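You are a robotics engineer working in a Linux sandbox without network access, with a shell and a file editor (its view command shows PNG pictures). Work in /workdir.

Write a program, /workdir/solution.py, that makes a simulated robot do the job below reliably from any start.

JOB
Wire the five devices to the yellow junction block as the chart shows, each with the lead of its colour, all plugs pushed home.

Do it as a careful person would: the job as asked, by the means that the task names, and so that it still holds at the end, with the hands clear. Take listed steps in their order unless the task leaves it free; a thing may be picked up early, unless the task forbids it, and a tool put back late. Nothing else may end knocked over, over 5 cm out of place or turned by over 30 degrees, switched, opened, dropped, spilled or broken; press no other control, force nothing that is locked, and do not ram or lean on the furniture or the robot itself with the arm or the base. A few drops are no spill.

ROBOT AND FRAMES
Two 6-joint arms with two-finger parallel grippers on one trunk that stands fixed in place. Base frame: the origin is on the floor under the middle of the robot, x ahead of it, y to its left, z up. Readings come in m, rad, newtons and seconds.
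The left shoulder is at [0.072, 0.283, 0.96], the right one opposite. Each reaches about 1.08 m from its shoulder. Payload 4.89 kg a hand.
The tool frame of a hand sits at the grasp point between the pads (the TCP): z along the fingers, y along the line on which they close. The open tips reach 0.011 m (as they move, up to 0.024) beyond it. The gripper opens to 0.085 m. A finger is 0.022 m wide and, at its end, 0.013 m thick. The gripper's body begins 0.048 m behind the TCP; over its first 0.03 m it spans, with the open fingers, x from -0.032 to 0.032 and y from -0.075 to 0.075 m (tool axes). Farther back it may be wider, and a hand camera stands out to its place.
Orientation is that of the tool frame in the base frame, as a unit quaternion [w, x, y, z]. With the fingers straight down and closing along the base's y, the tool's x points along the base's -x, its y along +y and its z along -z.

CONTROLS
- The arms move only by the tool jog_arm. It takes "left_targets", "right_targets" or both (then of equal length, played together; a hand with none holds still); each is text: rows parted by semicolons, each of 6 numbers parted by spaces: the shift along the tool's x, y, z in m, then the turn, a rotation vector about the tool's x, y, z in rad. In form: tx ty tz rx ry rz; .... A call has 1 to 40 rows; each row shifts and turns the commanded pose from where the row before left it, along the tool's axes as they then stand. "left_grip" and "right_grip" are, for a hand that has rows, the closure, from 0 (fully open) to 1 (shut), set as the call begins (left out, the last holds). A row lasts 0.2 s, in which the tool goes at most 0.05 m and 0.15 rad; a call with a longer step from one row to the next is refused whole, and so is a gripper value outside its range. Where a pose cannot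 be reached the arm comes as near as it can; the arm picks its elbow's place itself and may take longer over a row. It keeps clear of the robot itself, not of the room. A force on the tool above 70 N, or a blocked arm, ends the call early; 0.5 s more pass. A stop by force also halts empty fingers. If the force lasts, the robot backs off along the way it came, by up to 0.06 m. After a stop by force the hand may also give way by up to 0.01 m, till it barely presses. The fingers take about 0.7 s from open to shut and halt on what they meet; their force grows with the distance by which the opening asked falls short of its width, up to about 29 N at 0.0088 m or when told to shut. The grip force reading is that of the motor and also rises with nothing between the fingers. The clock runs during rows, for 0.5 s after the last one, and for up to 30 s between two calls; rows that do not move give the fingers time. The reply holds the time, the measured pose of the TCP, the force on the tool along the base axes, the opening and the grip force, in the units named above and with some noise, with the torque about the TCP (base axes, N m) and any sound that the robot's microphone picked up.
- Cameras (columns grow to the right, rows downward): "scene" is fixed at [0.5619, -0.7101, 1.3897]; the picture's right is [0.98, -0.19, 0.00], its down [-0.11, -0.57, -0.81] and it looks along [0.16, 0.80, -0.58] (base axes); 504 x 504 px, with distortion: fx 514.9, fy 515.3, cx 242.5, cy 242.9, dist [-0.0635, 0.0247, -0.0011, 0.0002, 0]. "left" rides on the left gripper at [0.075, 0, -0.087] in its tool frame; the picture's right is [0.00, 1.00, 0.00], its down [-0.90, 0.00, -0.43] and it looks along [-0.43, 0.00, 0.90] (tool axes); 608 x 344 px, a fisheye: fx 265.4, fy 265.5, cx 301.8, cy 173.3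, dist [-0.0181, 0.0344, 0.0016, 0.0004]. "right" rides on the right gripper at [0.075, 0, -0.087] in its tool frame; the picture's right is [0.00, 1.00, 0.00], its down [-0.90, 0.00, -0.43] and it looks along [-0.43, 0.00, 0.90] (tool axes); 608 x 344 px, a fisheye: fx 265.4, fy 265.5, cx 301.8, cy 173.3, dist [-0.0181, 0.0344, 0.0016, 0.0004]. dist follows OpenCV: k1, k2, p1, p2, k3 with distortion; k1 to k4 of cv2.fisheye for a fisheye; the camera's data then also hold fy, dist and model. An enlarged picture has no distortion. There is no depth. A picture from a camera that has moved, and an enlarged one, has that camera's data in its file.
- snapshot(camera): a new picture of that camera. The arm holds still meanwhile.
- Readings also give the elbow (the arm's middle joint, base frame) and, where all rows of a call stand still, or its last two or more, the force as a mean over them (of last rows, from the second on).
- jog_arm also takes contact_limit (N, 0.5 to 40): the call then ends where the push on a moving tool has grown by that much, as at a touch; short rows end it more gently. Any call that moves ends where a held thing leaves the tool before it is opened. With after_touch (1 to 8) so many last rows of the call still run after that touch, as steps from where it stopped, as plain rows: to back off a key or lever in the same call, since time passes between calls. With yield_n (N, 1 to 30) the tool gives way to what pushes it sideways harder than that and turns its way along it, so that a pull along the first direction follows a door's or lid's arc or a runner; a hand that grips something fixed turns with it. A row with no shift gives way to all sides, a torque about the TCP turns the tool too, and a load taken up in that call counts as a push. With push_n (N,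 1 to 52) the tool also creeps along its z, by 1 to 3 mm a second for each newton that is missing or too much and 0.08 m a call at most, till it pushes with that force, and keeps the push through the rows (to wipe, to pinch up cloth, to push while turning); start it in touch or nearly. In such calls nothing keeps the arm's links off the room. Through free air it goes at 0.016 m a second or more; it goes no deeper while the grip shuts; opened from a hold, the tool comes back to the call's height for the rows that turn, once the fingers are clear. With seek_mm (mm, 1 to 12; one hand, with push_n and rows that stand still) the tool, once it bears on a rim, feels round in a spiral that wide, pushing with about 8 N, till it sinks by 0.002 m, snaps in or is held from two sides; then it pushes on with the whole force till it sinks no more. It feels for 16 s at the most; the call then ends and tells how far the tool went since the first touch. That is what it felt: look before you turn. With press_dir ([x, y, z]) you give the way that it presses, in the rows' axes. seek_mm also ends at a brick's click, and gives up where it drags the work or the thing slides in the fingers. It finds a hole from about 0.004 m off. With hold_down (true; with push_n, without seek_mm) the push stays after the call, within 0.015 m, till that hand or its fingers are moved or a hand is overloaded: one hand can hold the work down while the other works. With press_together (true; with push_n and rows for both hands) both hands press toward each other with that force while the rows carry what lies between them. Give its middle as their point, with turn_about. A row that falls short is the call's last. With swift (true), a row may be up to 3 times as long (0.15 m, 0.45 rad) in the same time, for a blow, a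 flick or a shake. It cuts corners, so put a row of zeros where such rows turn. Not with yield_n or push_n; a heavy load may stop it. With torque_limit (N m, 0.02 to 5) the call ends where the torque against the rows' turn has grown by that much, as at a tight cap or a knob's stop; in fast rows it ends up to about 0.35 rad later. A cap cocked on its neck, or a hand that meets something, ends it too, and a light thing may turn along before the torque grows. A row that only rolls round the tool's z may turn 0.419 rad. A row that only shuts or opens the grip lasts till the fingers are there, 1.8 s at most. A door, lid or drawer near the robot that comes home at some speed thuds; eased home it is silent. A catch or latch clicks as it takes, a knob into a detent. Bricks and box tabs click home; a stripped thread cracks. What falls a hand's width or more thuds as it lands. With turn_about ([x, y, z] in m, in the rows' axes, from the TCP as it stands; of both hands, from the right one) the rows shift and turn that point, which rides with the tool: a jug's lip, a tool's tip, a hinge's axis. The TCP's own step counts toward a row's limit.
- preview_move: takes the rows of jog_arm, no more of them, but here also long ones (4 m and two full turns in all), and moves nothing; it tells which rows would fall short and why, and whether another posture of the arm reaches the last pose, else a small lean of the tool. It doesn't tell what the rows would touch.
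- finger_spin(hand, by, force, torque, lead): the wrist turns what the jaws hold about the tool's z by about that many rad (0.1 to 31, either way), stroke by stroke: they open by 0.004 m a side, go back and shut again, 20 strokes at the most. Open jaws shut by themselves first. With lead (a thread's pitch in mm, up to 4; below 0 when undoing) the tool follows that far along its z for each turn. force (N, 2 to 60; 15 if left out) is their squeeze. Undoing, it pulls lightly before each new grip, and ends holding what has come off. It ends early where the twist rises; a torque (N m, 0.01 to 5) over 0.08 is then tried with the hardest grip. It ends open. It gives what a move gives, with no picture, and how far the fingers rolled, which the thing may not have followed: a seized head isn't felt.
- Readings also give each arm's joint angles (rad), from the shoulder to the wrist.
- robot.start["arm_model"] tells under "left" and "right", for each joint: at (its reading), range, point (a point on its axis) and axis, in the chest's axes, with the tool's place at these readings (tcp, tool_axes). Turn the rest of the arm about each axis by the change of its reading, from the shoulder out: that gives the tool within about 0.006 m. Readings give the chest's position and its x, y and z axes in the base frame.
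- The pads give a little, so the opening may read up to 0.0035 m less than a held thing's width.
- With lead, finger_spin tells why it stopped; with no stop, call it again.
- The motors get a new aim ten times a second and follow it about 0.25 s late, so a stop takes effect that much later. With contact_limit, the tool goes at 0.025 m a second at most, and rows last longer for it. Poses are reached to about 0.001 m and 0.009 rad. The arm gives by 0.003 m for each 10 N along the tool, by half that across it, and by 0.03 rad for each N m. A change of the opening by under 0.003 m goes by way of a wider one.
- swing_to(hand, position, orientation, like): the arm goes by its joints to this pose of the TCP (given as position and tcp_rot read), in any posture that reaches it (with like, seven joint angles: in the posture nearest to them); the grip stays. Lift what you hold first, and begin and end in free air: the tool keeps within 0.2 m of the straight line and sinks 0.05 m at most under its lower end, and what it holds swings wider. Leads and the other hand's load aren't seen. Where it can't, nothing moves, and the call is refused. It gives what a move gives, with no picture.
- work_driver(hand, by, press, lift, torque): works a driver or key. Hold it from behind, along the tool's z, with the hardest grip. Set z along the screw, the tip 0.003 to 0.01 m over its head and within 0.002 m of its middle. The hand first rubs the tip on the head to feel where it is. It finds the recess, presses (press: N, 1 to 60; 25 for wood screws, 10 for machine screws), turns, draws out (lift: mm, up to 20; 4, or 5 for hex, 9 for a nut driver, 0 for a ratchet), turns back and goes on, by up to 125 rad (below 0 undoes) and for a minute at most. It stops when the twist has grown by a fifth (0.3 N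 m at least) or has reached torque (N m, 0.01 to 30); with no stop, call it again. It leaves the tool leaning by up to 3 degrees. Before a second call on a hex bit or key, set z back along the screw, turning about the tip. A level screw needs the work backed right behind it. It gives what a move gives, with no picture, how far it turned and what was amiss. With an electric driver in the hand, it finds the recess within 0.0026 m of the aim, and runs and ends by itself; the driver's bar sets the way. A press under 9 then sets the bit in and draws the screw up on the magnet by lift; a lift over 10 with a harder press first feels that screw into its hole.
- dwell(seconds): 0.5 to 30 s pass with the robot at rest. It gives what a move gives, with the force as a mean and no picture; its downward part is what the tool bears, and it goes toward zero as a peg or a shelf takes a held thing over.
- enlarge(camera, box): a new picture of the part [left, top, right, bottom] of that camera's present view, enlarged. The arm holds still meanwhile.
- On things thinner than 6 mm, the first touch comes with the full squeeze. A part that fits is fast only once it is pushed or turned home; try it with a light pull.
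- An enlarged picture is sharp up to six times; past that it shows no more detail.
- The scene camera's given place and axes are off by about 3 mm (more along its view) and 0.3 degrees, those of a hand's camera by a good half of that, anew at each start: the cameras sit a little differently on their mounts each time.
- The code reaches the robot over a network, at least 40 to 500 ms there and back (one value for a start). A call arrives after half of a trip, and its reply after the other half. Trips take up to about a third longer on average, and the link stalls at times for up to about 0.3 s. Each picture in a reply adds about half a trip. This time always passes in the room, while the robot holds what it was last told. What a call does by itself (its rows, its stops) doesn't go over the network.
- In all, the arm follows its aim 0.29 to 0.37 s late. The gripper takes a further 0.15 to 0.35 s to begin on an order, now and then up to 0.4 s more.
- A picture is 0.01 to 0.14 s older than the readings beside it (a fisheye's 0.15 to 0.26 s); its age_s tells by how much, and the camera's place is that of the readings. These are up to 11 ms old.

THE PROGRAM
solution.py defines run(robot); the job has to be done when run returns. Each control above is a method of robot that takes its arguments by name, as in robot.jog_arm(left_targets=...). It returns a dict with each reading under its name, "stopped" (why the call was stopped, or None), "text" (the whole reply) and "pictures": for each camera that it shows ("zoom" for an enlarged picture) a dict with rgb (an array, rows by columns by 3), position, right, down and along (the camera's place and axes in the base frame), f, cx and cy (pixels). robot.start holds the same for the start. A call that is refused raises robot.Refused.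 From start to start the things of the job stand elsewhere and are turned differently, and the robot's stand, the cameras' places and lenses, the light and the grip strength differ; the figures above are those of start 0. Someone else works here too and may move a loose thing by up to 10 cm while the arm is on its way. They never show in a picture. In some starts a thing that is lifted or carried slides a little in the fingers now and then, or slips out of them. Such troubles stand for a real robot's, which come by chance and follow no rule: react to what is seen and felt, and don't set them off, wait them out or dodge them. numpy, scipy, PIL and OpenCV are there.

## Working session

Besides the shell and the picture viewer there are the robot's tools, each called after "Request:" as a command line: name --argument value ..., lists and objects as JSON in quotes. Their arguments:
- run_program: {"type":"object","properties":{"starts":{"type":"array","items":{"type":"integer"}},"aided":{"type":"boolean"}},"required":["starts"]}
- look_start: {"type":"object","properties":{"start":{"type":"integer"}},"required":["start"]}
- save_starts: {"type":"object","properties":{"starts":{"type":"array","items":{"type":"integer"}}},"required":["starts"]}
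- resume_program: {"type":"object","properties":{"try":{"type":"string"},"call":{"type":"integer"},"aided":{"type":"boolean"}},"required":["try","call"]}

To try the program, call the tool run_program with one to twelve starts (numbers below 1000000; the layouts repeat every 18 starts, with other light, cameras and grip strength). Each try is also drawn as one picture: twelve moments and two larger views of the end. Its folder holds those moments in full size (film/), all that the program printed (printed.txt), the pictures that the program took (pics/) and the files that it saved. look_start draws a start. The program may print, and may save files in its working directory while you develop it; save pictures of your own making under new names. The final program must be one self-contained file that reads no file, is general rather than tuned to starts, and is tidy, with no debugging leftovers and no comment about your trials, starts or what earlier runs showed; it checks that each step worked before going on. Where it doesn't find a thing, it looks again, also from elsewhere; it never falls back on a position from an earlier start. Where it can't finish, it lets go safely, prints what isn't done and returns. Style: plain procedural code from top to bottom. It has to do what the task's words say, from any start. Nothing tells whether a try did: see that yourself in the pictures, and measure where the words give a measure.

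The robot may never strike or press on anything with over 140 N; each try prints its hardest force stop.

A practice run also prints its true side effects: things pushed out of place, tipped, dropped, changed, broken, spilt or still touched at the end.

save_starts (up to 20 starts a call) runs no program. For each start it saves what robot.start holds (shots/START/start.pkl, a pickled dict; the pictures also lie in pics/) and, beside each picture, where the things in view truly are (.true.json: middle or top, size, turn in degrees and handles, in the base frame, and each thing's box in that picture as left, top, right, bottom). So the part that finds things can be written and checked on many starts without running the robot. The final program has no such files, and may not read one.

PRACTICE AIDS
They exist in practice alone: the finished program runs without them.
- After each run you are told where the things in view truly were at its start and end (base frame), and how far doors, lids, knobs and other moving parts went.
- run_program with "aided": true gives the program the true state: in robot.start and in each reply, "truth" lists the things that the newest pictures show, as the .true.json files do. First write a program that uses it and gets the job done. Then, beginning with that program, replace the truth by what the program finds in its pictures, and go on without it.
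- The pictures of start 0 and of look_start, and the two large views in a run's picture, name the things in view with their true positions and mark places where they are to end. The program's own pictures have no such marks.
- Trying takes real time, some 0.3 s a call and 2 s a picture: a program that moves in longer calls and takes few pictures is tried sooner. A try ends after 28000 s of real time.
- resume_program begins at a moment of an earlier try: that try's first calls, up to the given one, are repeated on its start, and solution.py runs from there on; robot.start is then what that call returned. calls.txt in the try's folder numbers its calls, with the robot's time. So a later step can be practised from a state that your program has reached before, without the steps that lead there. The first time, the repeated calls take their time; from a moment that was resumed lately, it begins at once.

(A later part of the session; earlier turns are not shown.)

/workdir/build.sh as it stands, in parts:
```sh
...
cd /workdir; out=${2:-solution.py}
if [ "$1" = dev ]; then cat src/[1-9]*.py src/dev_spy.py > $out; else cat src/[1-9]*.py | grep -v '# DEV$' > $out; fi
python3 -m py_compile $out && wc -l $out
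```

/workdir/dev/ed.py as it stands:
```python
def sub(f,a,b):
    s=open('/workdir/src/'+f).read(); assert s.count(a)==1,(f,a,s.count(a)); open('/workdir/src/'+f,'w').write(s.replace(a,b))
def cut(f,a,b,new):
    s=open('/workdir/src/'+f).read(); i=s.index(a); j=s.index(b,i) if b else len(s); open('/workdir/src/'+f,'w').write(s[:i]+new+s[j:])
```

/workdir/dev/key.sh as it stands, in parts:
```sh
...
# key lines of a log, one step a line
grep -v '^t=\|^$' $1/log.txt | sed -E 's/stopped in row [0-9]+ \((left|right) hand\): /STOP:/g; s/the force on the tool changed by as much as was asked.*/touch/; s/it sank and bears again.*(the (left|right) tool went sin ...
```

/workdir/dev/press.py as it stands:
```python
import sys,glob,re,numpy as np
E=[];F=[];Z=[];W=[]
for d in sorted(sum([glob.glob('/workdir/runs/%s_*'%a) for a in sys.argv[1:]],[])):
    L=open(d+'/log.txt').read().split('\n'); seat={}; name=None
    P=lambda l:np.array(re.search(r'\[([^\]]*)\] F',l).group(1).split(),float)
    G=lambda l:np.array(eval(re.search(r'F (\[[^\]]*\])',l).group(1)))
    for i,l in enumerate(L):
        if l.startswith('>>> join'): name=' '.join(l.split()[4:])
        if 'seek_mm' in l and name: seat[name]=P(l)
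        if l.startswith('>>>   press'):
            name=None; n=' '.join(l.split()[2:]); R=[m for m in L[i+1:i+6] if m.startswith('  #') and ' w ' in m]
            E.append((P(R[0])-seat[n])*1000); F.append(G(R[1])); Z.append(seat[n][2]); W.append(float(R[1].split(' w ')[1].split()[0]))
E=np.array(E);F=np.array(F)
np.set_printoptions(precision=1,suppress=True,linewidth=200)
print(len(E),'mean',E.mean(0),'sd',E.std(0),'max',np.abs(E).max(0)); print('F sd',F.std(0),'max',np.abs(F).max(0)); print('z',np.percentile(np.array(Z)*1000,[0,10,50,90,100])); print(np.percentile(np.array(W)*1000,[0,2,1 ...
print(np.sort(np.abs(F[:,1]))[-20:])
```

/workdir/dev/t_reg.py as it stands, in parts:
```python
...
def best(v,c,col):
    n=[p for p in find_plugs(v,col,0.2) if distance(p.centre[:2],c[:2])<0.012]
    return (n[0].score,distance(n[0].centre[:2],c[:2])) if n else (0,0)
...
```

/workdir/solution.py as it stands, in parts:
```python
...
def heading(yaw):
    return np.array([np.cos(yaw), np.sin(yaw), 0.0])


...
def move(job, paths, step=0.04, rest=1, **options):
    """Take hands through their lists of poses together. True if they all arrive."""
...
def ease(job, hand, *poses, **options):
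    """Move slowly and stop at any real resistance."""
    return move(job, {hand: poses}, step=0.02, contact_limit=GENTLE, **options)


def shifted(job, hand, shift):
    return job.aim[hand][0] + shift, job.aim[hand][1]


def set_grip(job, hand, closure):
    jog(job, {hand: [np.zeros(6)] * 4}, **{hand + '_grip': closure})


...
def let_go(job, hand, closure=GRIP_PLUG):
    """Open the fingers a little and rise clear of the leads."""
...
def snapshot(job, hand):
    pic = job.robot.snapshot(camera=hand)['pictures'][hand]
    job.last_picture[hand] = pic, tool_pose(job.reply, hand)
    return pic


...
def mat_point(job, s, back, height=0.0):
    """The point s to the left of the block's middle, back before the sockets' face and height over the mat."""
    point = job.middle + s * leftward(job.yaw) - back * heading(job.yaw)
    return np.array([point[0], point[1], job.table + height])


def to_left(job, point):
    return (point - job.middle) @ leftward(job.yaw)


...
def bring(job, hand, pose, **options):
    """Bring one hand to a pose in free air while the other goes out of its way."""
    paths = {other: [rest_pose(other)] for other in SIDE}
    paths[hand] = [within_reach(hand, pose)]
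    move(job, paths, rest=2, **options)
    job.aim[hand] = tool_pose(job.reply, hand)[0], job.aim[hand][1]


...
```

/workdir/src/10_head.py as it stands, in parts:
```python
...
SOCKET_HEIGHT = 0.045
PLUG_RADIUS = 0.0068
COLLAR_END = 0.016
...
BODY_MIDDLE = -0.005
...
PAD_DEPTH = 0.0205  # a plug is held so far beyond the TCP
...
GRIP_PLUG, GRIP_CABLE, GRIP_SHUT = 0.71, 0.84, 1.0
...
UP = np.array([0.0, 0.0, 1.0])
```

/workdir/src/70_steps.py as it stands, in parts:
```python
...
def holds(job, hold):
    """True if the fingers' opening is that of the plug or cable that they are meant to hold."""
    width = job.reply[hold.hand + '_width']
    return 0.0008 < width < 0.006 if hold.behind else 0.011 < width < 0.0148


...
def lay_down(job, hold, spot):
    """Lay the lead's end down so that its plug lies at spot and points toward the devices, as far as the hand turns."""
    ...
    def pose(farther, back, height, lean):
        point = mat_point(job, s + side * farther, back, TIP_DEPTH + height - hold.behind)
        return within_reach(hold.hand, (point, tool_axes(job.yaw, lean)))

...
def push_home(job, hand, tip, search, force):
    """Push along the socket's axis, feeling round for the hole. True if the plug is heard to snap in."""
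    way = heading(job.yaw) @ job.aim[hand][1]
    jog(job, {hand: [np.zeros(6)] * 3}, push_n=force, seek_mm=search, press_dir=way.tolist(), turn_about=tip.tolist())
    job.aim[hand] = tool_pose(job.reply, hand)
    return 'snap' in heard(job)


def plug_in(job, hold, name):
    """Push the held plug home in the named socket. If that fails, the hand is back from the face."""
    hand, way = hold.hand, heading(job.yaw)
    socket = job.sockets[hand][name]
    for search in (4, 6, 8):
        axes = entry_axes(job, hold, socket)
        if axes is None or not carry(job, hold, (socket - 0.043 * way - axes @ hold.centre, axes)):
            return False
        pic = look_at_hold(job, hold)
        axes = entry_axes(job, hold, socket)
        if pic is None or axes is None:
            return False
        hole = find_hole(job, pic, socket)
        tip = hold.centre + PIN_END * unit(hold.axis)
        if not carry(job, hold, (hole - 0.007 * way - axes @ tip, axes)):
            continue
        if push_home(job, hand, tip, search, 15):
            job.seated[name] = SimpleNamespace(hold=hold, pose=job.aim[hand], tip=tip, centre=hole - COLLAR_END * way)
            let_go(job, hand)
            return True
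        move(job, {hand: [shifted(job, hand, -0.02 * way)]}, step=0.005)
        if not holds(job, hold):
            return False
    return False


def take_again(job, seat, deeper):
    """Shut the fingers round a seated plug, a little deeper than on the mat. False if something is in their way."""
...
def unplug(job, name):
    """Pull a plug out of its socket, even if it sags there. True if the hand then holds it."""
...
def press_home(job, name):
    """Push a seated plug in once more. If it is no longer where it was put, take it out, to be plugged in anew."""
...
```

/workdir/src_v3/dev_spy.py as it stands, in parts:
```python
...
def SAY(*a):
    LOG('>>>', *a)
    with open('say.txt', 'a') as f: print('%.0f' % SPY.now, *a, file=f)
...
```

View /tmp/a.png

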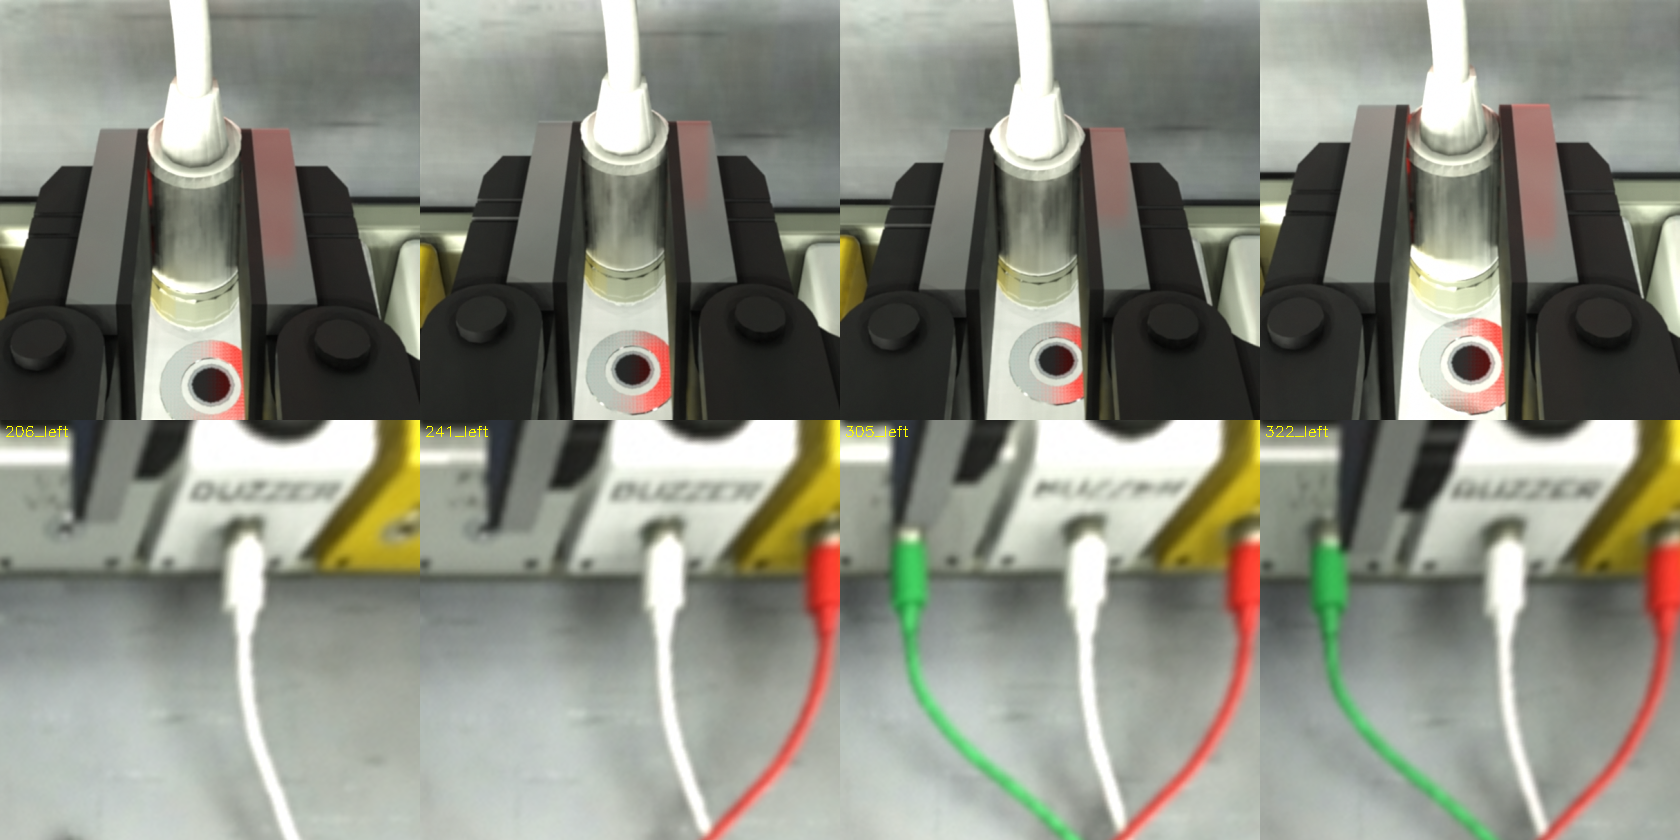

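```bash
cd /workdir && cat dev/ed.py && grep -n "def take_again" -A62 src/*.py | cut -c1-150 | head -90; grep -n "GRIP_PLUG, GRIP_CABLE" src/*.py; tail -14 src/80_run.py
```

```text
def sub(f,a,b):
    s=open('/workdir/src/'+f).read(); assert s.count(a)==1,(f,a,s.count(a)); open('/workdir/src/'+f,'w').write(s.replace(a,b))
def cut(f,a,b,new):
    s=open('/workdir/src/'+f).read(); i=s.index(a); j=s.index(b,i) if b else len(s); open('/workdir/src/'+f,'w').write(s[:i]+new+s[j:])
src/70_steps.py:353:def take_again(job, seat, deeper):
src/70_steps.py-354-    """Shut the fingers round a seated plug, a little deeper than on the mat. False if something is in their way."""
src/70_steps.py-355-    hand, (position, axes) = seat.hold.hand, seat.pose
src/70_steps.py-356-    way = axes[:, 2]
src/70_steps.py-357-    position = position + ((job.table + SOCKET_HEIGHT - position[2]) / way[2] - PAD_DEPTH) * way
src/70_steps.py-358-    bring(job, hand, (position - 0.075 * way, axes), left_grip=GRIP_PLUG, right_grip=GRIP_PLUG)
src/70_steps.py-359-    arrived = ease(job, hand, (position, axes), (position - deeper * UP, axes))
src/70_steps.py-360-    if arrived:
src/70_steps.py-361-        set_grip(job, hand, GRIP_SHUT)
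src/70_steps.py-362-    return arrived
src/70_steps.py-363-
src/70_steps.py-364-
src/70_steps.py-365-def unplug(job, name):
src/70_steps.py-366-    """Pull a plug out of its socket, even if it sags there. True if the hand then holds it."""
src/70_steps.py-367-    SAY('  unplug', name)  # DEV
src/70_steps.py-368-    hold = job.seated[name].hold
src/70_steps.py-369-    if not take_again(job, job.seated[name], deeper=0.008):
src/70_steps.py-370-        return False
src/70_steps.py-371-    del job.seated[name]
src/70_steps.py-372-    earlier_pop = job.pop_heard
src/70_steps.py-373-    move(job, {hold.hand: [shifted(job, hold.hand, -0.03 * heading(job.yaw))]}, step=0.005, contact_limit=20)
src/70_steps.py-374-    job.pop_heard = earlier_pop
src/70_steps.py-375-    return ease(job, hold.hand, shifted(job, hold.hand, 0.05 * UP)) and holds(job, hold)
src/70_steps.py-376-
src/70_steps.py-377-
src/70_steps.py-378-def press_home(job, name):
src/70_steps.py-379-    """Push a seated plug in once more. If it is no longer where it was put, take it out, to be plugged in anew."""
src/70_steps.py-380-    SAY('  press', name)  # DEV
src/70_steps.py-381-    seat = job.seated[name]
src/70_steps.py-382-    hand = seat.hold.hand
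src/70_steps.py-383-    if take_again(job, seat, deeper=0.002):
src/70_steps.py-384-        if holds(job, seat.hold):
src/70_steps.py-385-            push_home(job, hand, seat.tip, 1, 20)
src/70_steps.py-386-        else:
src/70_steps.py-387-            let_go(job, hand)
src/70_steps.py-388-            if unplug(job, name):
src/70_steps.py-389-                lay_down(job, seat.hold, mat_point(job, to_left(job, seat.centre), 0.08, PLUG_RADIUS))
src/70_steps.py-390-    let_go(job, hand)
src/70_steps.py-391-
src/70_steps.py-392-
src/70_steps.py-393-def press_all_home(job):
src/70_steps.py-394-    """Press each seated plug home, and go round once more if one is heard to pop out meanwhile."""
src/70_steps.py-395-    for _ in range(2):
src/70_steps.py-396-        job.pop_heard = False
src/70_steps.py-397-        for name in sorted(job.seated, key=lambda name: (job.seated[name].hold.hand, job.seated[name].centre[1])):
src/70_steps.py-398-            press_home(job, name)
src/70_steps.py-399-        if not job.pop_heard:
src/70_steps.py-400-            break
src/70_steps.py-401-
src/70_steps.py-402-
src/70_steps.py-403-def start_over(job, name, s, side):
src/70_steps.py-404-    """Unplug a lead whose other plug can't be got at, and lay it out afresh."""
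src/70_steps.py-405-    SAY('start over', name, '%.2f' % s)  # DEV
src/70_steps.py-406-    hold = job.seated[name].hold
src/70_steps.py-407-    if unplug(job, name):
src/70_steps.py-408-        lay_out(job, hold, s, side)
src/70_steps.py-409-    else:
src/70_steps.py-410-        let_go(job, hold.hand)
src/70_steps.py-411-
src/70_steps.py-412-
src/10_head.py:48:GRIP_PLUG, GRIP_CABLE, GRIP_SHUT = 0.71, 0.84, 1.0
    try:
        block = locate_block(job)
        if block is not None and survey_sockets(job, block):
            wire_up(job)
        else:
            print('The block and its sockets were not found.')
    except robot.Refused as refusal:
        print('The robot refused a call:', refusal)
        for hand in SIDE:
            set_grip(job, hand, GRIP_PLUG)
            ease(job, hand, shifted(job, hand, 0.1 * UP))
    move(job, {hand: [rest_pose(hand)] for hand in SIDE})
    undone = ['%s lead to %s' % (colour, name) for colour in CHART for name in open_sockets(job, colour)]
    print('Not done: ' + ', '.join(undone) + '.' if undone else 'All five devices are wired.')
```

```bash
cd /workdir && python3 - <<'E'
import sys; sys.path.insert(0,'dev')
from ed import *
sub('10_head.py','GRIP_PLUG, GRIP_CABLE, GRIP_SHUT = 0.71, 0.84, 1.0','GRIP_WIDE, GRIP_PLUG, GRIP_CABLE, GRIP_SHUT = 0.64, 0.71, 0.84, 1.0')
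cut('70_steps.py','def take_again','def unplug','''def take_again(job, seat, deeper):
    """Shut the fingers round a seated plug, a little deeper than on the mat. False if something stays in their way.

    They come down where they put it in, or else where its socket was seen: wider open at first, then farther back.
    """
    hand, (position, axes) = seat.hold.hand, seat.pose
    way, ahead = axes[:, 2], heading(job.yaw)
    as_put = position + ((job.table + SOCKET_HEIGHT - position[2]) / way[2] - PAD_DEPTH) * way
    as_seen = seat.centre + BODY_MIDDLE * ahead - PAD_DEPTH * way
    for position, closure in ((as_put, GRIP_PLUG), (as_seen, GRIP_WIDE), (as_seen - 0.004 * ahead, GRIP_PLUG)):
        bring(job, hand, (position - 0.075 * way, axes), left_grip=closure, right_grip=closure)
        if ease(job, hand, (position, axes), (position - deeper * UP, axes)):
            set_grip(job, hand, GRIP_SHUT)
            return True
        let_go(job, hand, closure)
        SAY('  in the way'); WATCH(job, seat)  # DEV
    return False


''')
cut('70_steps.py','def press_home','def press_all_home','''def press_home(job, name):
    """Push a seated plug in once more. If it is no longer where it was put, take it out, to be plugged in anew."""
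    SAY('  press', name)  # DEV
    seat = job.seated[name]
    hand = seat.hold.hand
    reached = take_again(job, seat, deeper=0.002)
    seat.pressed = reached and holds(job, seat.hold)
    if seat.pressed:
        push_home(job, hand, seat.tip, 1, 20)
    elif reached:
        let_go(job, hand)
        if unplug(job, name):
            lay_down(job, seat.hold, mat_point(job, to_left(job, seat.centre), 0.08, PLUG_RADIUS))
    let_go(job, hand)
    WATCH(job, seat)  # DEV


''')
sub('70_steps.py','''            job.seated[name] = SimpleNamespace(hold=hold, pose=job.aim[hand], tip=tip, centre=hole - COLLAR_END * way)
''','''            job.seated[name] = SimpleNamespace(hold=hold, pose=job.aim[hand], tip=tip, centre=hole - COLLAR_END * way,
                                               pressed=False)
''')
sub('80_run.py','''    print('Not done: ''','''    undone += ['last press on the plug in ' + name for name, seat in job.seated.items() if not seat.pressed]
    print('Not done: ''')
open('src/dev_spy.py','a').write('''def WATCH(job, seat):
    r = job.robot.snapshot(camera=seat.hold.hand)
    T = [t for t in r.get('truth', []) if t['name'].endswith('plug') and np.linalg.norm(t['centre'] - seat.centre) < 0.02]
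    SAY('    is', *[(t['centre'], t['yaw'], t['tilt']) for t in T], 'seen', np.round(seat.centre, 4))
''')
E
./build.sh dev && cat >> solution.py <<'E'
_press_all = press_all_home
def press_all_home(job):
    offsets = [(0, 0.009), (0, -0.009), (0.012, 0), (0, 0.012), (0, -0.007)]
    for k, seat in enumerate(job.seated.values()):
        if not hasattr(seat, 'spoilt'):
            seat.spoilt = True
            seat.pose = seat.pose[0] + [*offsets[k % 5], 0], seat.pose[1]
    _press_all(job)
E
python3 -m py_compile solution.py && echo ok
python3 - <<'E'
import cv2,numpy as np,json,glob
ims=[]
for k in range(18):
    d='/workdir/shots/%d/pics/'%k; best=None
    for cam in ('scene','left','right'):
        T=json.load(open(d+'000_%s.true.json'%cam))['things']
        for t in T:
            if 'chart' in t['name']:
                l,tp,r,b=t['box']; a=(r-l)*(b-tp)
                if best is None or a>best[0]: best=(a,cam,t['box'])
    if best: l,tp,r,b=best[2]; im=cv2.imread(d+'000_%s.png'%best[1])[max(tp,0):b,max(l,0):r]
    else: im=cv2.imread(d+'000_scene.png')
    im=cv2.resize(im,(300,300),interpolation=cv2.INTER_CUBIC); cv2.putText(im,str(k),(4,20),0,0.7,(0,0,255),2); ims.append(im)
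cv2.imwrite('/tmp/charts.png',np.vstack([np.hstack(ims[i:i+6]) for i in (0,6,12)]))
E
```

```text
1218 solution.py
ok
```

Request:
run_program --starts '[5632,5505,3854]' --aided true

```text
start 5632: the program ran to its end; ended at 1179 s after 325 calls; force stops 0; side effects: none; picture: runs/028_start5632/film.png
truly, at the start (base frame, m): green lead middle [0.601, 0.222, 0.743]; green plug middle [0.668, 0.313, 0.746], turned -58.0 degrees; green plug middle [0.714, 0.239, 0.746], turned -62.0 degrees; red lead middle [0.687, 0.155, 0.743]; red plug middle [0.787, 0.211, 0.746], turned -85.0 degrees; red plug middle [0.796, 0.122, 0.746], turned -84.0 degrees; white lead middle [0.687, -0.006, 0.743]; white plug middle [0.792, 0.039, 0.746], turned -90.0 degrees; white plug middle [0.793, -0.051, 0.746], turned -90.0 degrees; blue lead middle [0.622, -0.156, 0.744]; blue plug middle [0.719, -0.098, 0.746], turned -83.0 degrees; blue plug middle [0.732, -0.187, 0.746], turned -84.0 degrees; yellow lead middle [0.628, -0.188, 0.743]; yellow plug middle [0.735, -0.142, 0.746], turned -88.0 degrees; yellow plug middle [0.732, -0.232, 0.746], turned -90.0 degrees
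truly, at the end (base frame, m): green lead middle [0.739, 0.073, 0.776]; green plug middle [0.824, -0.035, 0.785], turned -90.0 degrees; green plug middle [0.823, 0.179, 0.784], turned -90.0 degrees; red lead middle [0.732, 0.146, 0.763]; red plug middle [0.824, 0.25, 0.785], turned -90.0 degrees; red plug middle [0.823, 0.045, 0.784], turned -91.0 degrees; white lead middle [0.729, 0.017, 0.762]; white plug middle [0.823, 0.11, 0.784], turned -91.0 degrees; white plug middle [0.824, -0.075, 0.785], turned -90.0 degrees; blue lead middle [0.722, -0.151, 0.763]; blue plug middle [0.824, -0.115, 0.785], turned -90.0 degrees; blue plug middle [0.824, -0.18, 0.785], turned -90.0 degrees; yellow lead middle [0.747, -0.122, 0.781]; yellow plug middle [0.824, -0.25, 0.785], turned -91.0 degrees; yellow plug middle [0.824, 0.005, 0.785], turned -89.0 degrees
All five devices are wired.

start 5505: the program ran to its end; ended at 1390 s after 407 calls; force stops 0; side effects: none; picture: runs/028_start5505/film.png
truly, at the start (base frame, m): green lead middle [0.621, 0.239, 0.742]; green plug middle [0.723, 0.29, 0.746], turned -87.0 degrees; green plug middle [0.728, 0.2, 0.747], turned -86.0 degrees; red lead middle [0.743, 0.185, 0.743]; red plug middle [0.847, 0.232, 0.746], turned -89.0 degrees; red plug middle [0.848, 0.142, 0.746], turned -89.0 degrees; white lead middle [0.737, 0.061, 0.743]; white plug middle [0.845, 0.101, 0.746], turned -94.0 degrees; white plug middle [0.839, 0.011, 0.746], turned -94.0 degrees; blue lead middle [0.693, -0.066, 0.743]; blue plug middle [0.759, 0.026, 0.747], turned -73.0 degrees; blue plug middle [0.786, -0.06, 0.746], turned -73.0 degrees; yellow lead middle [0.604, -0.115, 0.739]; yellow plug middle [0.715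, -0.089, 0.747], turned -100.0 degrees; yellow plug middle [0.699, -0.178, 0.746], turned -100.0 degrees
truly, at the end (base frame, m): green lead middle [0.789, 0.124, 0.774]; green plug middle [0.874, 0.015, 0.784], turned -91.0 degrees; green plug middle [0.873, 0.23, 0.784], turned -91.0 degrees; red lead middle [0.783, 0.196, 0.762]; red plug middle [0.874, 0.3, 0.785], turned -90.0 degrees; red plug middle [0.873, 0.095, 0.784], turned -91.0 degrees; white lead middle [0.78, 0.064, 0.761]; white plug middle [0.874, 0.16, 0.785], turned -90.0 degrees; white plug middle [0.873, -0.025, 0.784], turned -90.0 degrees; blue lead middle [0.786, -0.119, 0.762]; blue plug middle [0.873, -0.065, 0.784], turned -92.0 degrees; blue plug middle [0.873, -0.13, 0.784], turned -92.0 degrees; yellow lead middle [0.799, -0.071, 0.773]; yellow plug middle [0.873, -0.199, 0.784], turned -93.0 degrees; yellow plug middle [0.874, 0.055, 0.785], turned -90.0 degrees
All five devices are wired.

start 3854: the program ran to its end; ended at 1691 s after 551 calls; force stops 0; side effects: none; picture: runs/028_start3854/film.png
truly, at the start (base frame, m): green lead middle [0.65, 0.1, 0.743]; green plug middle [0.76, 0.13, 0.746], turned -98.0 degrees; green plug middle [0.748, 0.041, 0.746], turned -98.0 degrees; red lead middle [0.623, -0.078, 0.743]; red plug middle [0.718, -0.014, 0.746], turned -79.0 degrees; red plug middle [0.735, -0.103, 0.746], turned -79.0 degrees; white lead middle [0.691, -0.196, 0.743]; white plug middle [0.796, -0.152, 0.746], turned -91.0 degrees; white plug middle [0.796, -0.242, 0.746], turned -90.0 degrees; blue lead middle [0.646, -0.237, 0.744]; blue plug middle [0.757, -0.203, 0.746], turned -93.0 degrees; blue plug middle [0.745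, -0.291, 0.746], turned -96.0 degrees; yellow lead middle [0.573, -0.321, 0.743]; yellow plug middle [0.67, -0.259, 0.747], turned -77.0 degrees; yellow plug middle [0.684, -0.348, 0.746], turned -82.0 degrees
truly, at the end (base frame, m): green lead middle [0.74, -0.027, 0.775]; green plug middle [0.824, -0.135, 0.785], turned -91.0 degrees; green plug middle [0.824, 0.08, 0.784], turned -89.0 degrees; red lead middle [0.732, 0.046, 0.762]; red plug middle [0.824, 0.15, 0.785], turned -89.0 degrees; red plug middle [0.823, -0.055, 0.784], turned -92.0 degrees; white lead middle [0.73, -0.084, 0.762]; white plug middle [0.824, 0.01, 0.785], turned -90.0 degrees; white plug middle [0.824, -0.175, 0.785], turned -90.0 degrees; blue lead middle [0.721, -0.247, 0.762]; blue plug middle [0.824, -0.215, 0.785], turned -90.0 degrees; blue plug middle [0.823, -0.28, 0.784], turned -91.0 degrees; yellow lead middle [0.747, -0.221, 0.779]; yellow plug middle [0.823, -0.349, 0.784], turned -93.0 degrees; yellow plug middle [0.824, -0.095, 0.785], turned -90.0 degrees
All five devices are wired.
```

View /tmp/charts.png

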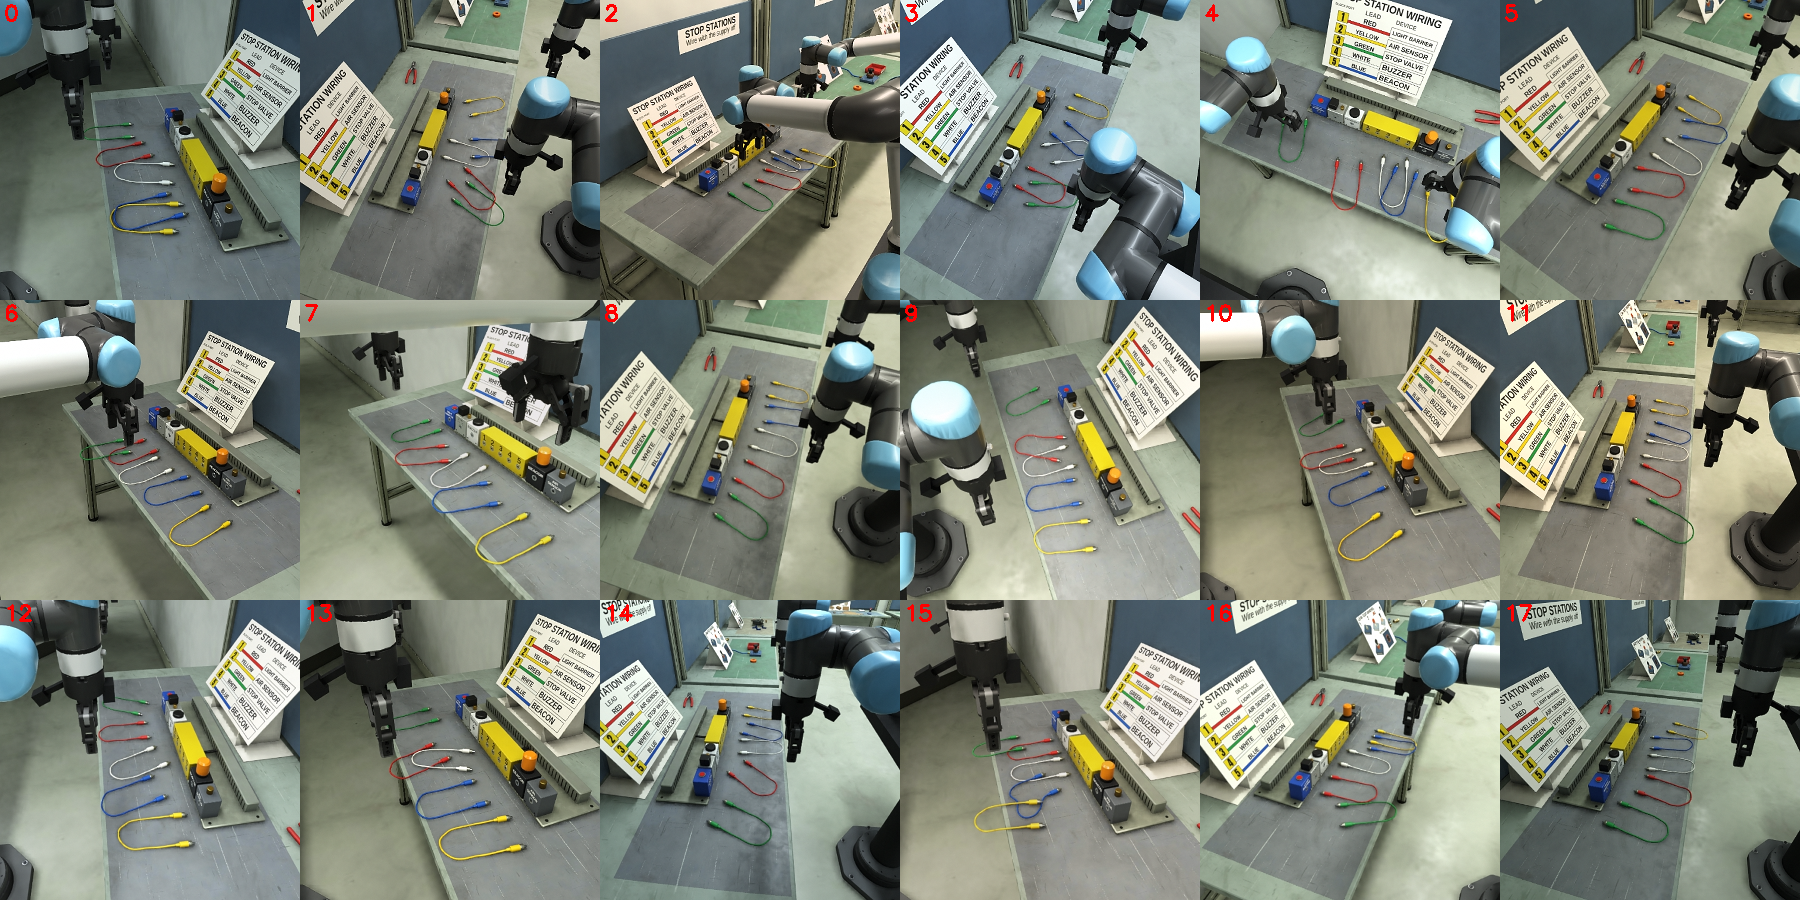

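```bash
cd /workdir && for d in runs/028_*; do echo "== $d"; awk '/press/{p=1} p' $d/say.txt | cut -c1-140; done
```

```text
== runs/028_start3854
862   press buzzer
875   in the way
875     is ([0.823, 0.01, 0.783], -92.0, 95) seen [0.8204 0.0052 0.7891]
887   unplug buzzer
897   in the way
897     is ([0.822, 0.01, 0.783], -92.0, 95) seen [0.8204 0.0052 0.7891]
924     is seen [0.8204 0.0052 0.7891]
924   press stop valve
934   in the way
934     is ([0.823, 0.079, 0.783], -88.0, 94) seen [0.8204 0.0764 0.7855]
966     is ([0.824, 0.08, 0.784], -90.0, 92) seen [0.8204 0.0764 0.7855]
966   press light barrier
997     is ([0.824, 0.15, 0.785], -90.0, 91) seen [0.8203 0.1463 0.7874]
997   press air sensor
1009   in the way
1009     is ([0.823, -0.348, 0.783], -96.0, 94) seen [ 0.825  -0.3498  0.7849]
1040     is ([0.824, -0.35, 0.784], -92.0, 92) seen [ 0.825  -0.3498  0.7849]
1040   press beacon
1050   in the way
1050     is ([0.823, -0.28, 0.783], -93.0, 95) seen [ 0.8249 -0.278   0.7838]
1080     is ([0.823, -0.28, 0.783], -91.0, 94) seen [ 0.8249 -0.278   0.7838]
1080   press port 5
1091   in the way
1091     is ([0.823, -0.216, 0.783], -91.0, 95) seen [ 0.8248 -0.2148  0.7834]
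1122     is ([0.823, -0.215, 0.784], -92.0, 93) seen [ 0.8248 -0.2148  0.7834]
1122   press port 4
1131   in the way
1131     is ([0.824, -0.175, 0.785], -90.0, 90) seen [ 0.8247 -0.1747  0.7842]
1161     is ([0.824, -0.175, 0.785], -90.0, 90) seen [ 0.8247 -0.1747  0.7842]
1161   press port 3
1169   in the way
1169     is ([0.824, -0.135, 0.785], -91.0, 90) seen [ 0.8247 -0.1337  0.7835]
1201     is ([0.824, -0.135, 0.785], -91.0, 91) seen [ 0.8247 -0.1337  0.7835]
1201   press port 2
1232     is ([0.824, -0.095, 0.785], -90.0, 90) seen [ 0.8247 -0.0943  0.7841]
1232   press port 1
1242   in the way
1242     is ([0.823, -0.054, 0.783], -95.0, 95) seen [ 0.8246 -0.0535  0.7837]
1272     is ([0.823, -0.055, 0.784], -92.0, 94) seen [ 0.8246 -0.0535  0.7837]
1276 join white 0.14 buzzer
1309   press buzzer
1318   in the way
1318     is ([0.823, 0.008, 0.785], -86.0, 91) seen [0.8204 0.0067 0.7872]
1350     is ([0.824, 0.01, 0.785], -90.0, 91) seen [0.8204 0.0067 0.7872]
1350   press stop valve
1360   in the way
1360     is ([0.823, 0.079, 0.783], -90.0, 94) seen [0.8204 0.0764 0.7855]
1391     is ([0.824, 0.08, 0.784], -90.0, 92) seen [0.8204 0.0764 0.7855]
1391   press light barrier
1412     is ([0.824, 0.15, 0.785], -89.0, 90) seen [0.8203 0.1463 0.7874]
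1412   press air sensor
1424   in the way
1424     is ([0.823, -0.348, 0.783], -96.0, 94) seen [ 0.825  -0.3498  0.7849]
1454     is ([0.824, -0.35, 0.784], -92.0, 92) seen [ 0.825  -0.3498  0.7849]
1454   press beacon
1465   in the way
1465     is ([0.823, -0.28, 0.783], -93.0, 95) seen [ 0.8249 -0.278   0.7838]
1496     is ([0.823, -0.28, 0.784], -92.0, 94) seen [ 0.8249 -0.278   0.7838]
1496   press port 5
1506   in the way
1506     is ([0.823, -0.216, 0.785], -87.0, 89) seen [ 0.8248 -0.2148  0.7834]
1537     is ([0.824, -0.215, 0.785], -90.0, 91) seen [ 0.8248 -0.2148  0.7834]
1537   press port 4
1546   in the way
1546     is ([0.824, -0.175, 0.785], -90.0, 90) seen [ 0.8247 -0.1747  0.7842]
1577     is ([0.824, -0.175, 0.785], -90.0, 90) seen [ 0.8247 -0.1747  0.7842]
1577   press port 3
1585   in the way
1585     is ([0.824, -0.135, 0.785], -91.0, 91) seen [ 0.8247 -0.1337  0.7835]
1615     is ([0.824, -0.135, 0.785], -90.0, 91) seen [ 0.8247 -0.1337  0.7835]
1615   press port 2
1646     is ([0.824, -0.095, 0.785], -90.0, 90) seen [ 0.8247 -0.0943  0.7841]
1646   press port 1
1656   in the way
1656     is ([0.823, -0.054, 0.783], -95.0, 95) seen [ 0.8246 -0.0535  0.7837]
1687     is ([0.823, -0.055, 0.784], -92.0, 93) seen [ 0.8246 -0.0535  0.7837]
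== runs/028_start5505
980   press port 3
993   in the way
993     is ([0.872, 0.016, 0.785], -92.0, 89) seen [0.8779 0.0148 0.7844]
1024     is ([0.874, 0.015, 0.785], -90.0, 90) seen [0.8779 0.0148 0.7844]
1024   press port 1
1035   in the way
1035     is ([0.873, 0.096, 0.783], -94.0, 94) seen [0.8775 0.0939 0.7836]
1065     is ([0.873, 0.095, 0.784], -91.0, 93) seen [0.8775 0.0939 0.7836]
1065   press buzzer
1074   in the way
1074     is ([0.874, 0.16, 0.785], -90.0, 90) seen [0.8773 0.1599 0.7836]
1105     is ([0.874, 0.16, 0.785], -90.0, 90) seen [0.8773 0.1599 0.7836]
1105   press stop valve
1115   in the way
1115     is ([0.873, 0.229, 0.783], -89.0, 94) seen [0.8769 0.2292 0.7851]
1146     is ([0.873, 0.23, 0.784], -91.0, 93) seen [0.8769 0.2292 0.7851]
1146   press light barrier
1178     is ([0.874, 0.3, 0.785], -90.0, 90) seen [0.8766 0.2991 0.7842]
1178   press air sensor
1190   in the way
1190     is ([0.873, -0.199, 0.783], -94.0, 94) seen [ 0.872  -0.2     0.7883]
1220     is ([0.873, -0.2, 0.784], -92.0, 93) seen [ 0.872  -0.2     0.7883]
1220   press beacon
1231   in the way
1231     is ([0.873, -0.129, 0.783], -93.0, 95) seen [ 0.8723 -0.1301  0.7875]
1262     is ([0.873, -0.13, 0.784], -92.0, 94) seen [ 0.8723 -0.1301  0.7875]
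1262   press port 5
1272   in the way
1272     is ([0.873, -0.066, 0.783], -90.0, 94) seen [ 0.8726 -0.0657  0.787 ]
1302     is ([0.873, -0.065, 0.784], -92.0, 93) seen [ 0.8726 -0.0657  0.787 ]
1302   press port 4
1312   in the way
1312     is ([0.873, -0.024, 0.783], -94.0, 95) seen [ 0.8728 -0.0258  0.788 ]
1343     is ([0.873, -0.025, 0.784], -90.0, 93) seen [ 0.8728 -0.0258  0.788 ]
1343   press port 2
1354   in the way
1354     is ([0.873, 0.054, 0.785], -87.0, 90) seen [0.8732 0.055  0.7878]
1385     is ([0.874, 0.055, 0.785], -90.0, 90) seen [0.8732 0.055  0.7878]
== runs/028_start5632
761   press port 3
774   in the way
774     is ([0.823, -0.034, 0.785], -92.0, 89) seen [ 0.8218 -0.0375  0.7876]
805     is ([0.824, -0.035, 0.785], -90.0, 90) seen [ 0.8218 -0.0375  0.7876]
805   press port 1
818   in the way
818     is ([0.823, 0.046, 0.783], -94.0, 94) seen [0.8217 0.0427 0.7881]
851     is ([0.823, 0.045, 0.784], -90.0, 93) seen [0.8217 0.0427 0.7881]
851   press buzzer
863   in the way
863     is ([0.823, 0.111, 0.783], -93.0, 94) seen [0.8217 0.1084 0.7879]
896     is ([0.823, 0.11, 0.784], -91.0, 93) seen [0.8217 0.1084 0.7879]
896   press stop valve
908   in the way
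908     is ([0.822, 0.179, 0.783], -90.0, 95) seen [0.8217 0.1788 0.7872]
942     is ([0.823, 0.179, 0.784], -90.0, 94) seen [0.8217 0.1788 0.7872]
942   press light barrier
976     is ([0.824, 0.25, 0.785], -90.0, 90) seen [0.8216 0.2481 0.7866]
976   press air sensor
990   in the way
990     is ([0.823, -0.248, 0.783], -96.0, 94) seen [ 0.8245 -0.2495  0.7854]
1023     is ([0.824, -0.25, 0.785], -91.0, 91) seen [ 0.8245 -0.2495  0.7854]
1023   press beacon
1047     is ([0.824, -0.18, 0.785], -90.0, 90) seen [ 0.8245 -0.1797  0.7858]
1047   press port 5
1060   in the way
1060     is ([0.823, -0.114, 0.785], -93.0, 91) seen [ 0.8245 -0.115   0.7861]
1094     is ([0.824, -0.115, 0.785], -90.0, 91) seen [ 0.8245 -0.115   0.7861]
1094   press port 4
1106   in the way
1106     is ([0.824, -0.075, 0.785], -91.0, 90) seen [ 0.8245 -0.0756  0.7874]
1139     is ([0.824, -0.075, 0.785], -90.0, 90) seen [ 0.8245 -0.0756  0.7874]
1139   press port 2
1173     is ([0.824, 0.005, 0.785], -89.0, 90) seen [0.8245 0.0056 0.7867]
```

```bash
cd /workdir && python3 - <<'E'
import sys; sys.path.insert(0,'dev')
from ed import *
sub('70_steps.py','''            set_grip(job, hand, GRIP_SHUT)
            return True
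        let_go(job, hand, closure)
''','''            set_grip(job, hand, GRIP_SHUT)
            if position is not as_put:  # a finger may have pushed the plug down
                move(job, {hand: [shifted(job, hand, 0.0015 * UP)]})
            return True
        let_go(job, hand, closure)
''')
E
./build.sh dev && cat >> solution.py <<'E'
_press_all = press_all_home
def press_all_home(job):
    offsets = [(0, 0.009), (0, -0.009), (0.012, 0), (0, 0.011), (0, -0.008)]
    for k, seat in enumerate(job.seated.values()):
        if not hasattr(seat, 'spoilt'):
            seat.spoilt = True
            seat.pose = seat.pose[0] + [*offsets[k % 5], 0], seat.pose[1]
    _press_all(job)
E
python3 -m py_compile solution.py && echo ok; python3 dev/press.py 020 021 024
```

```text
1220 solution.py
ok
170 mean [ 0.8  0.1 -1.9] sd [1.4 1.5 2.1] max [5.9 4.3 7.1]
F sd [0.8 3.  0.5] max [3.8 9.7 2.3]
z [803.7 804.7 805.8 807.7 809.4]
[ 0.  12.6 12.7 13.2 13.3 14.2]
[4.5 4.7 5.  5.1 5.2 5.2 5.4 5.4 5.5 5.6 5.7 5.8 5.9 6.2 6.2 6.2 6.3 6.8 8.1 9.7]
```

Request:
run_program --starts '[5632,5759,4997]' --aided true

```text
start 5632: the program ran to its end; ended at 1367 s after 375 calls; force stops 0; side effects: none; picture: runs/029_start5632/film.png
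truly, at the start (base frame, m): green lead middle [0.601, 0.222, 0.743]; green plug middle [0.668, 0.313, 0.746], turned -58.0 degrees; green plug middle [0.714, 0.239, 0.746], turned -62.0 degrees; red lead middle [0.687, 0.155, 0.743]; red plug middle [0.787, 0.211, 0.746], turned -85.0 degrees; red plug middle [0.796, 0.122, 0.746], turned -84.0 degrees; white lead middle [0.687, -0.006, 0.743]; white plug middle [0.792, 0.039, 0.746], turned -90.0 degrees; white plug middle [0.793, -0.051, 0.746], turned -90.0 degrees; blue lead middle [0.622, -0.156, 0.744]; blue plug middle [0.719, -0.098, 0.746], turned -83.0 degrees; blue plug middle [0.732, -0.187, 0.746], turned -84.0 degrees; yellow lead middle [0.628, -0.188, 0.743]; yellow plug middle [0.735, -0.142, 0.746], turned -88.0 degrees; yellow plug middle [0.732, -0.232, 0.746], turned -90.0 degrees
truly, at the end (base frame, m): green lead middle [0.74, 0.074, 0.776]; green plug middle [0.824, -0.035, 0.785], turned -91.0 degrees; green plug middle [0.824, 0.18, 0.785], turned -90.0 degrees; red lead middle [0.732, 0.146, 0.761]; red plug middle [0.823, 0.25, 0.784], turned -91.0 degrees; red plug middle [0.824, 0.045, 0.784], turned -91.0 degrees; white lead middle [0.729, 0.017, 0.761]; white plug middle [0.823, 0.11, 0.784], turned -91.0 degrees; white plug middle [0.824, -0.075, 0.785], turned -91.0 degrees; blue lead middle [0.721, -0.147, 0.762]; blue plug middle [0.824, -0.115, 0.785], turned -90.0 degrees; blue plug middle [0.823, -0.18, 0.784], turned -92.0 degrees; yellow lead middle [0.747, -0.121, 0.779]; yellow plug middle [0.824, -0.249, 0.785], turned -92.0 degrees; yellow plug middle [0.824, 0.005, 0.785], turned -90.0 degrees
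All five devices are wired.

start 5759: the program ran to its end; ended at 1003 s after 323 calls; force stops 0; side effects: none; picture: runs/029_start5759/film.png
truly, at the start (base frame, m): green lead middle [0.736, 0.375, 0.743]; green plug middle [0.848, 0.4, 0.746], turned -101.0 degrees; green plug middle [0.831, 0.311, 0.746], turned -101.0 degrees; red lead middle [0.681, 0.222, 0.743]; red plug middle [0.792, 0.248, 0.746], turned -100.0 degrees; red plug middle [0.776, 0.16, 0.746], turned -100.0 degrees; white lead middle [0.685, 0.058, 0.743]; white plug middle [0.784, 0.116, 0.746], turned -83.0 degrees; white plug middle [0.795, 0.026, 0.746], turned -83.0 degrees; blue lead middle [0.703, -0.092, 0.743]; blue plug middle [0.798, -0.027, 0.746], turned -79.0 degrees; blue plug middle [0.815, -0.116, 0.746], turned -79.0 degrees; yellow lead middle [0.642, -0.207, 0.743]; yellow plug middle [0.754, -0.183, 0.746], turned -101.0 degrees; yellow plug middle [0.737, -0.271, 0.746], turned -101.0 degrees
truly, at the end (base frame, m): green lead middle [0.791, 0.125, 0.776]; green plug middle [0.874, 0.015, 0.785], turned -91.0 degrees; green plug middle [0.874, 0.23, 0.785], turned -90.0 degrees; red lead middle [0.782, 0.195, 0.762]; red plug middle [0.873, 0.3, 0.784], turned -91.0 degrees; red plug middle [0.874, 0.095, 0.785], turned -91.0 degrees; white lead middle [0.78, 0.067, 0.762]; white plug middle [0.874, 0.16, 0.785], turned -90.0 degrees; white plug middle [0.873, -0.025, 0.784], turned -91.0 degrees; blue lead middle [0.79, -0.066, 0.769]; blue plug middle [0.874, -0.065, 0.784], turned -91.0 degrees; blue plug middle [0.874, -0.13, 0.784], turned -90.0 degrees; yellow lead middle [0.795, -0.067, 0.775]; yellow plug middle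 [0.873, -0.199, 0.784], turned -95.0 degrees; yellow plug middle [0.874, 0.055, 0.785], turned -88.0 degrees
All five devices are wired.

start 4997: the program ran to its end; ended at 1023 s after 325 calls; force stops 0; side effects: none; picture: runs/029_start4997/film.png
truly, at the start (base frame, m): green lead middle [0.616, 0.33, 0.743]; green plug middle [0.73, 0.334, 0.746], turned -111.0 degrees; green plug middle [0.698, 0.25, 0.746], turned -111.0 degrees; red lead middle [0.668, 0.172, 0.743]; red plug middle [0.782, 0.18, 0.746], turned -109.0 degrees; red plug middle [0.753, 0.095, 0.746], turned -109.0 degrees; white lead middle [0.653, 0.001, 0.743]; white plug middle [0.759, 0.043, 0.746], turned -91.0 degrees; white plug middle [0.757, -0.047, 0.746], turned -91.0 degrees; blue lead middle [0.644, -0.11, 0.743]; blue plug middle [0.757, -0.092, 0.746], turned -104.0 degrees; blue plug middle [0.735, -0.179, 0.746], turned -104.0 degrees; yellow lead middle [0.665, -0.303, 0.743]; yellow plug middle [0.775, -0.272, 0.746], turned -97.0 degrees; yellow plug middle [0.763, -0.361, 0.746], turned -97.0 degrees
truly, at the end (base frame, m): green lead middle [0.74, 0.074, 0.775]; green plug middle [0.824, -0.035, 0.785], turned -91.0 degrees; green plug middle [0.823, 0.18, 0.784], turned -91.0 degrees; red lead middle [0.732, 0.147, 0.762]; red plug middle [0.824, 0.25, 0.785], turned -90.0 degrees; red plug middle [0.823, 0.045, 0.784], turned -92.0 degrees; white lead middle [0.729, 0.017, 0.762]; white plug middle [0.823, 0.11, 0.784], turned -91.0 degrees; white plug middle [0.824, -0.075, 0.785], turned -89.0 degrees; blue lead middle [0.721, -0.149, 0.762]; blue plug middle [0.824, -0.115, 0.784], turned -90.0 degrees; blue plug middle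 [0.823, -0.18, 0.784], turned -90.0 degrees; yellow lead middle [0.747, -0.122, 0.78]; yellow plug middle [0.824, -0.249, 0.785], turned -92.0 degrees; yellow plug middle [0.824, 0.005, 0.785], turned -90.0 degrees
All five devices are wired.
```

```bash
cd /workdir && for d in runs/029_*; do echo "== $d"; awk '/press/{p=1} p' $d/say.txt | sed 's/seen.*//; s/^[0-9]* *//' | tr '\n' ' ' | sed 's/press/\npress/g'; echo; done
```

```text
== runs/029_start4997

press port 3 is ([0.824, -0.035, 0.785], -91.0, 90)  
press port 1 in the way is ([0.823, 0.046, 0.783], -93.0, 95)  is ([0.823, 0.045, 0.784], -92.0, 94)  
press buzzer in the way is ([0.823, 0.11, 0.783], -93.0, 95)  is ([0.823, 0.11, 0.784], -92.0, 94)  
press stop valve in the way is ([0.823, 0.179, 0.783], -90.0, 95)  is ([0.823, 0.18, 0.784], -91.0, 93)  
press light barrier is ([0.824, 0.25, 0.785], -90.0, 91)  
press air sensor in the way is ([0.823, -0.249, 0.783], -95.0, 94)  is ([0.824, -0.25, 0.785], -91.0, 91)  
press beacon in the way is ([0.823, -0.179, 0.783], -93.0, 95)  is ([0.823, -0.18, 0.784], -90.0, 93)  
press port 5 in the way is ([0.823, -0.116, 0.783], -90.0, 94)  is ([0.824, -0.115, 0.784], -90.0, 92)  
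press port 4 in the way is ([0.824, -0.075, 0.785], -91.0, 90)  is ([0.824, -0.075, 0.785], -89.0, 89)  
press port 2 in the way is ([0.823, 0.004, 0.784], -88.0, 92)  is ([0.824, 0.005, 0.785], -90.0, 91)  
== runs/029_start5632

press port 3 is ([0.824, -0.035, 0.785], -90.0, 91)  
press port 1 in the way is ([0.823, 0.046, 0.783], -94.0, 94)  is ([0.824, 0.045, 0.784], -91.0, 92)  
press buzzer in the way is ([0.823, 0.11, 0.783], -92.0, 96)  is ([0.823, 0.11, 0.783], -91.0, 94)  
press stop valve is ([0.824, 0.18, 0.785], -90.0, 90)  
press light barrier in the way is ([0.823, 0.249, 0.783], -89.0, 95)  is ([0.823, 0.25, 0.784], -91.0, 93)  
press air sensor in the way is ([0.823, -0.248, 0.784], -96.0, 94)  is ([0.824, -0.25, 0.784], -91.0, 92)  
press beacon in the way is ([0.823, -0.18, 0.783], -93.0, 95)  is ([0.823, -0.18, 0.784], -92.0, 94)  
press port 5 in the way is ([0.823, -0.116, 0.785], -87.0, 90)  is ([0.824, -0.115, 0.785], -90.0, 91)  
press port 4 in the way is ([0.824, -0.075, 0.785], -90.0, 90)  is ([0.824, -0.075, 0.785], -91.0, 91)  
press port 2 in the way is ([0.823, 0.003, 0.785], -86.0, 90)  is ([0.824, 0.005, 0.785], -90.0, 90)  
== runs/029_start5759

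press port 3 is ([0.874, 0.015, 0.785], -91.0, 90)  
press port 1 in the way is ([0.873, 0.096, 0.785], -94.0, 91)  is ([0.874, 0.095, 0.785], -91.0, 90)  
press buzzer in the way is ([0.874, 0.16, 0.785], -89.0, 90)  is ([0.874, 0.16, 0.785], -90.0, 90)  
press stop valve in the way is ([0.873, 0.228, 0.785], -86.0, 91)  is ([0.874, 0.23, 0.785], -90.0, 91)  
press light barrier in the way is ([0.873, 0.299, 0.783], -89.0, 96)  is ([0.873, 0.3, 0.784], -91.0, 94)  
press air sensor in the way is ([0.873, -0.198, 0.783], -96.0, 95)  is ([0.873, -0.199, 0.784], -94.0, 92)  
press beacon in the way is ([0.873, -0.13, 0.783], -93.0, 95)  is ([0.874, -0.13, 0.784], -90.0, 92)  
press port 5 in the way is ([0.873, -0.065, 0.783], -91.0, 95)  is ([0.874, -0.065, 0.784], -90.0, 92)  
press port 4 in the way is ([0.873, -0.024, 0.783], -94.0, 95)  is ([0.873, -0.025, 0.784], -91.0, 93)  
press port 2 is ([0.874, 0.055, 0.785], -88.0, 89)  
```

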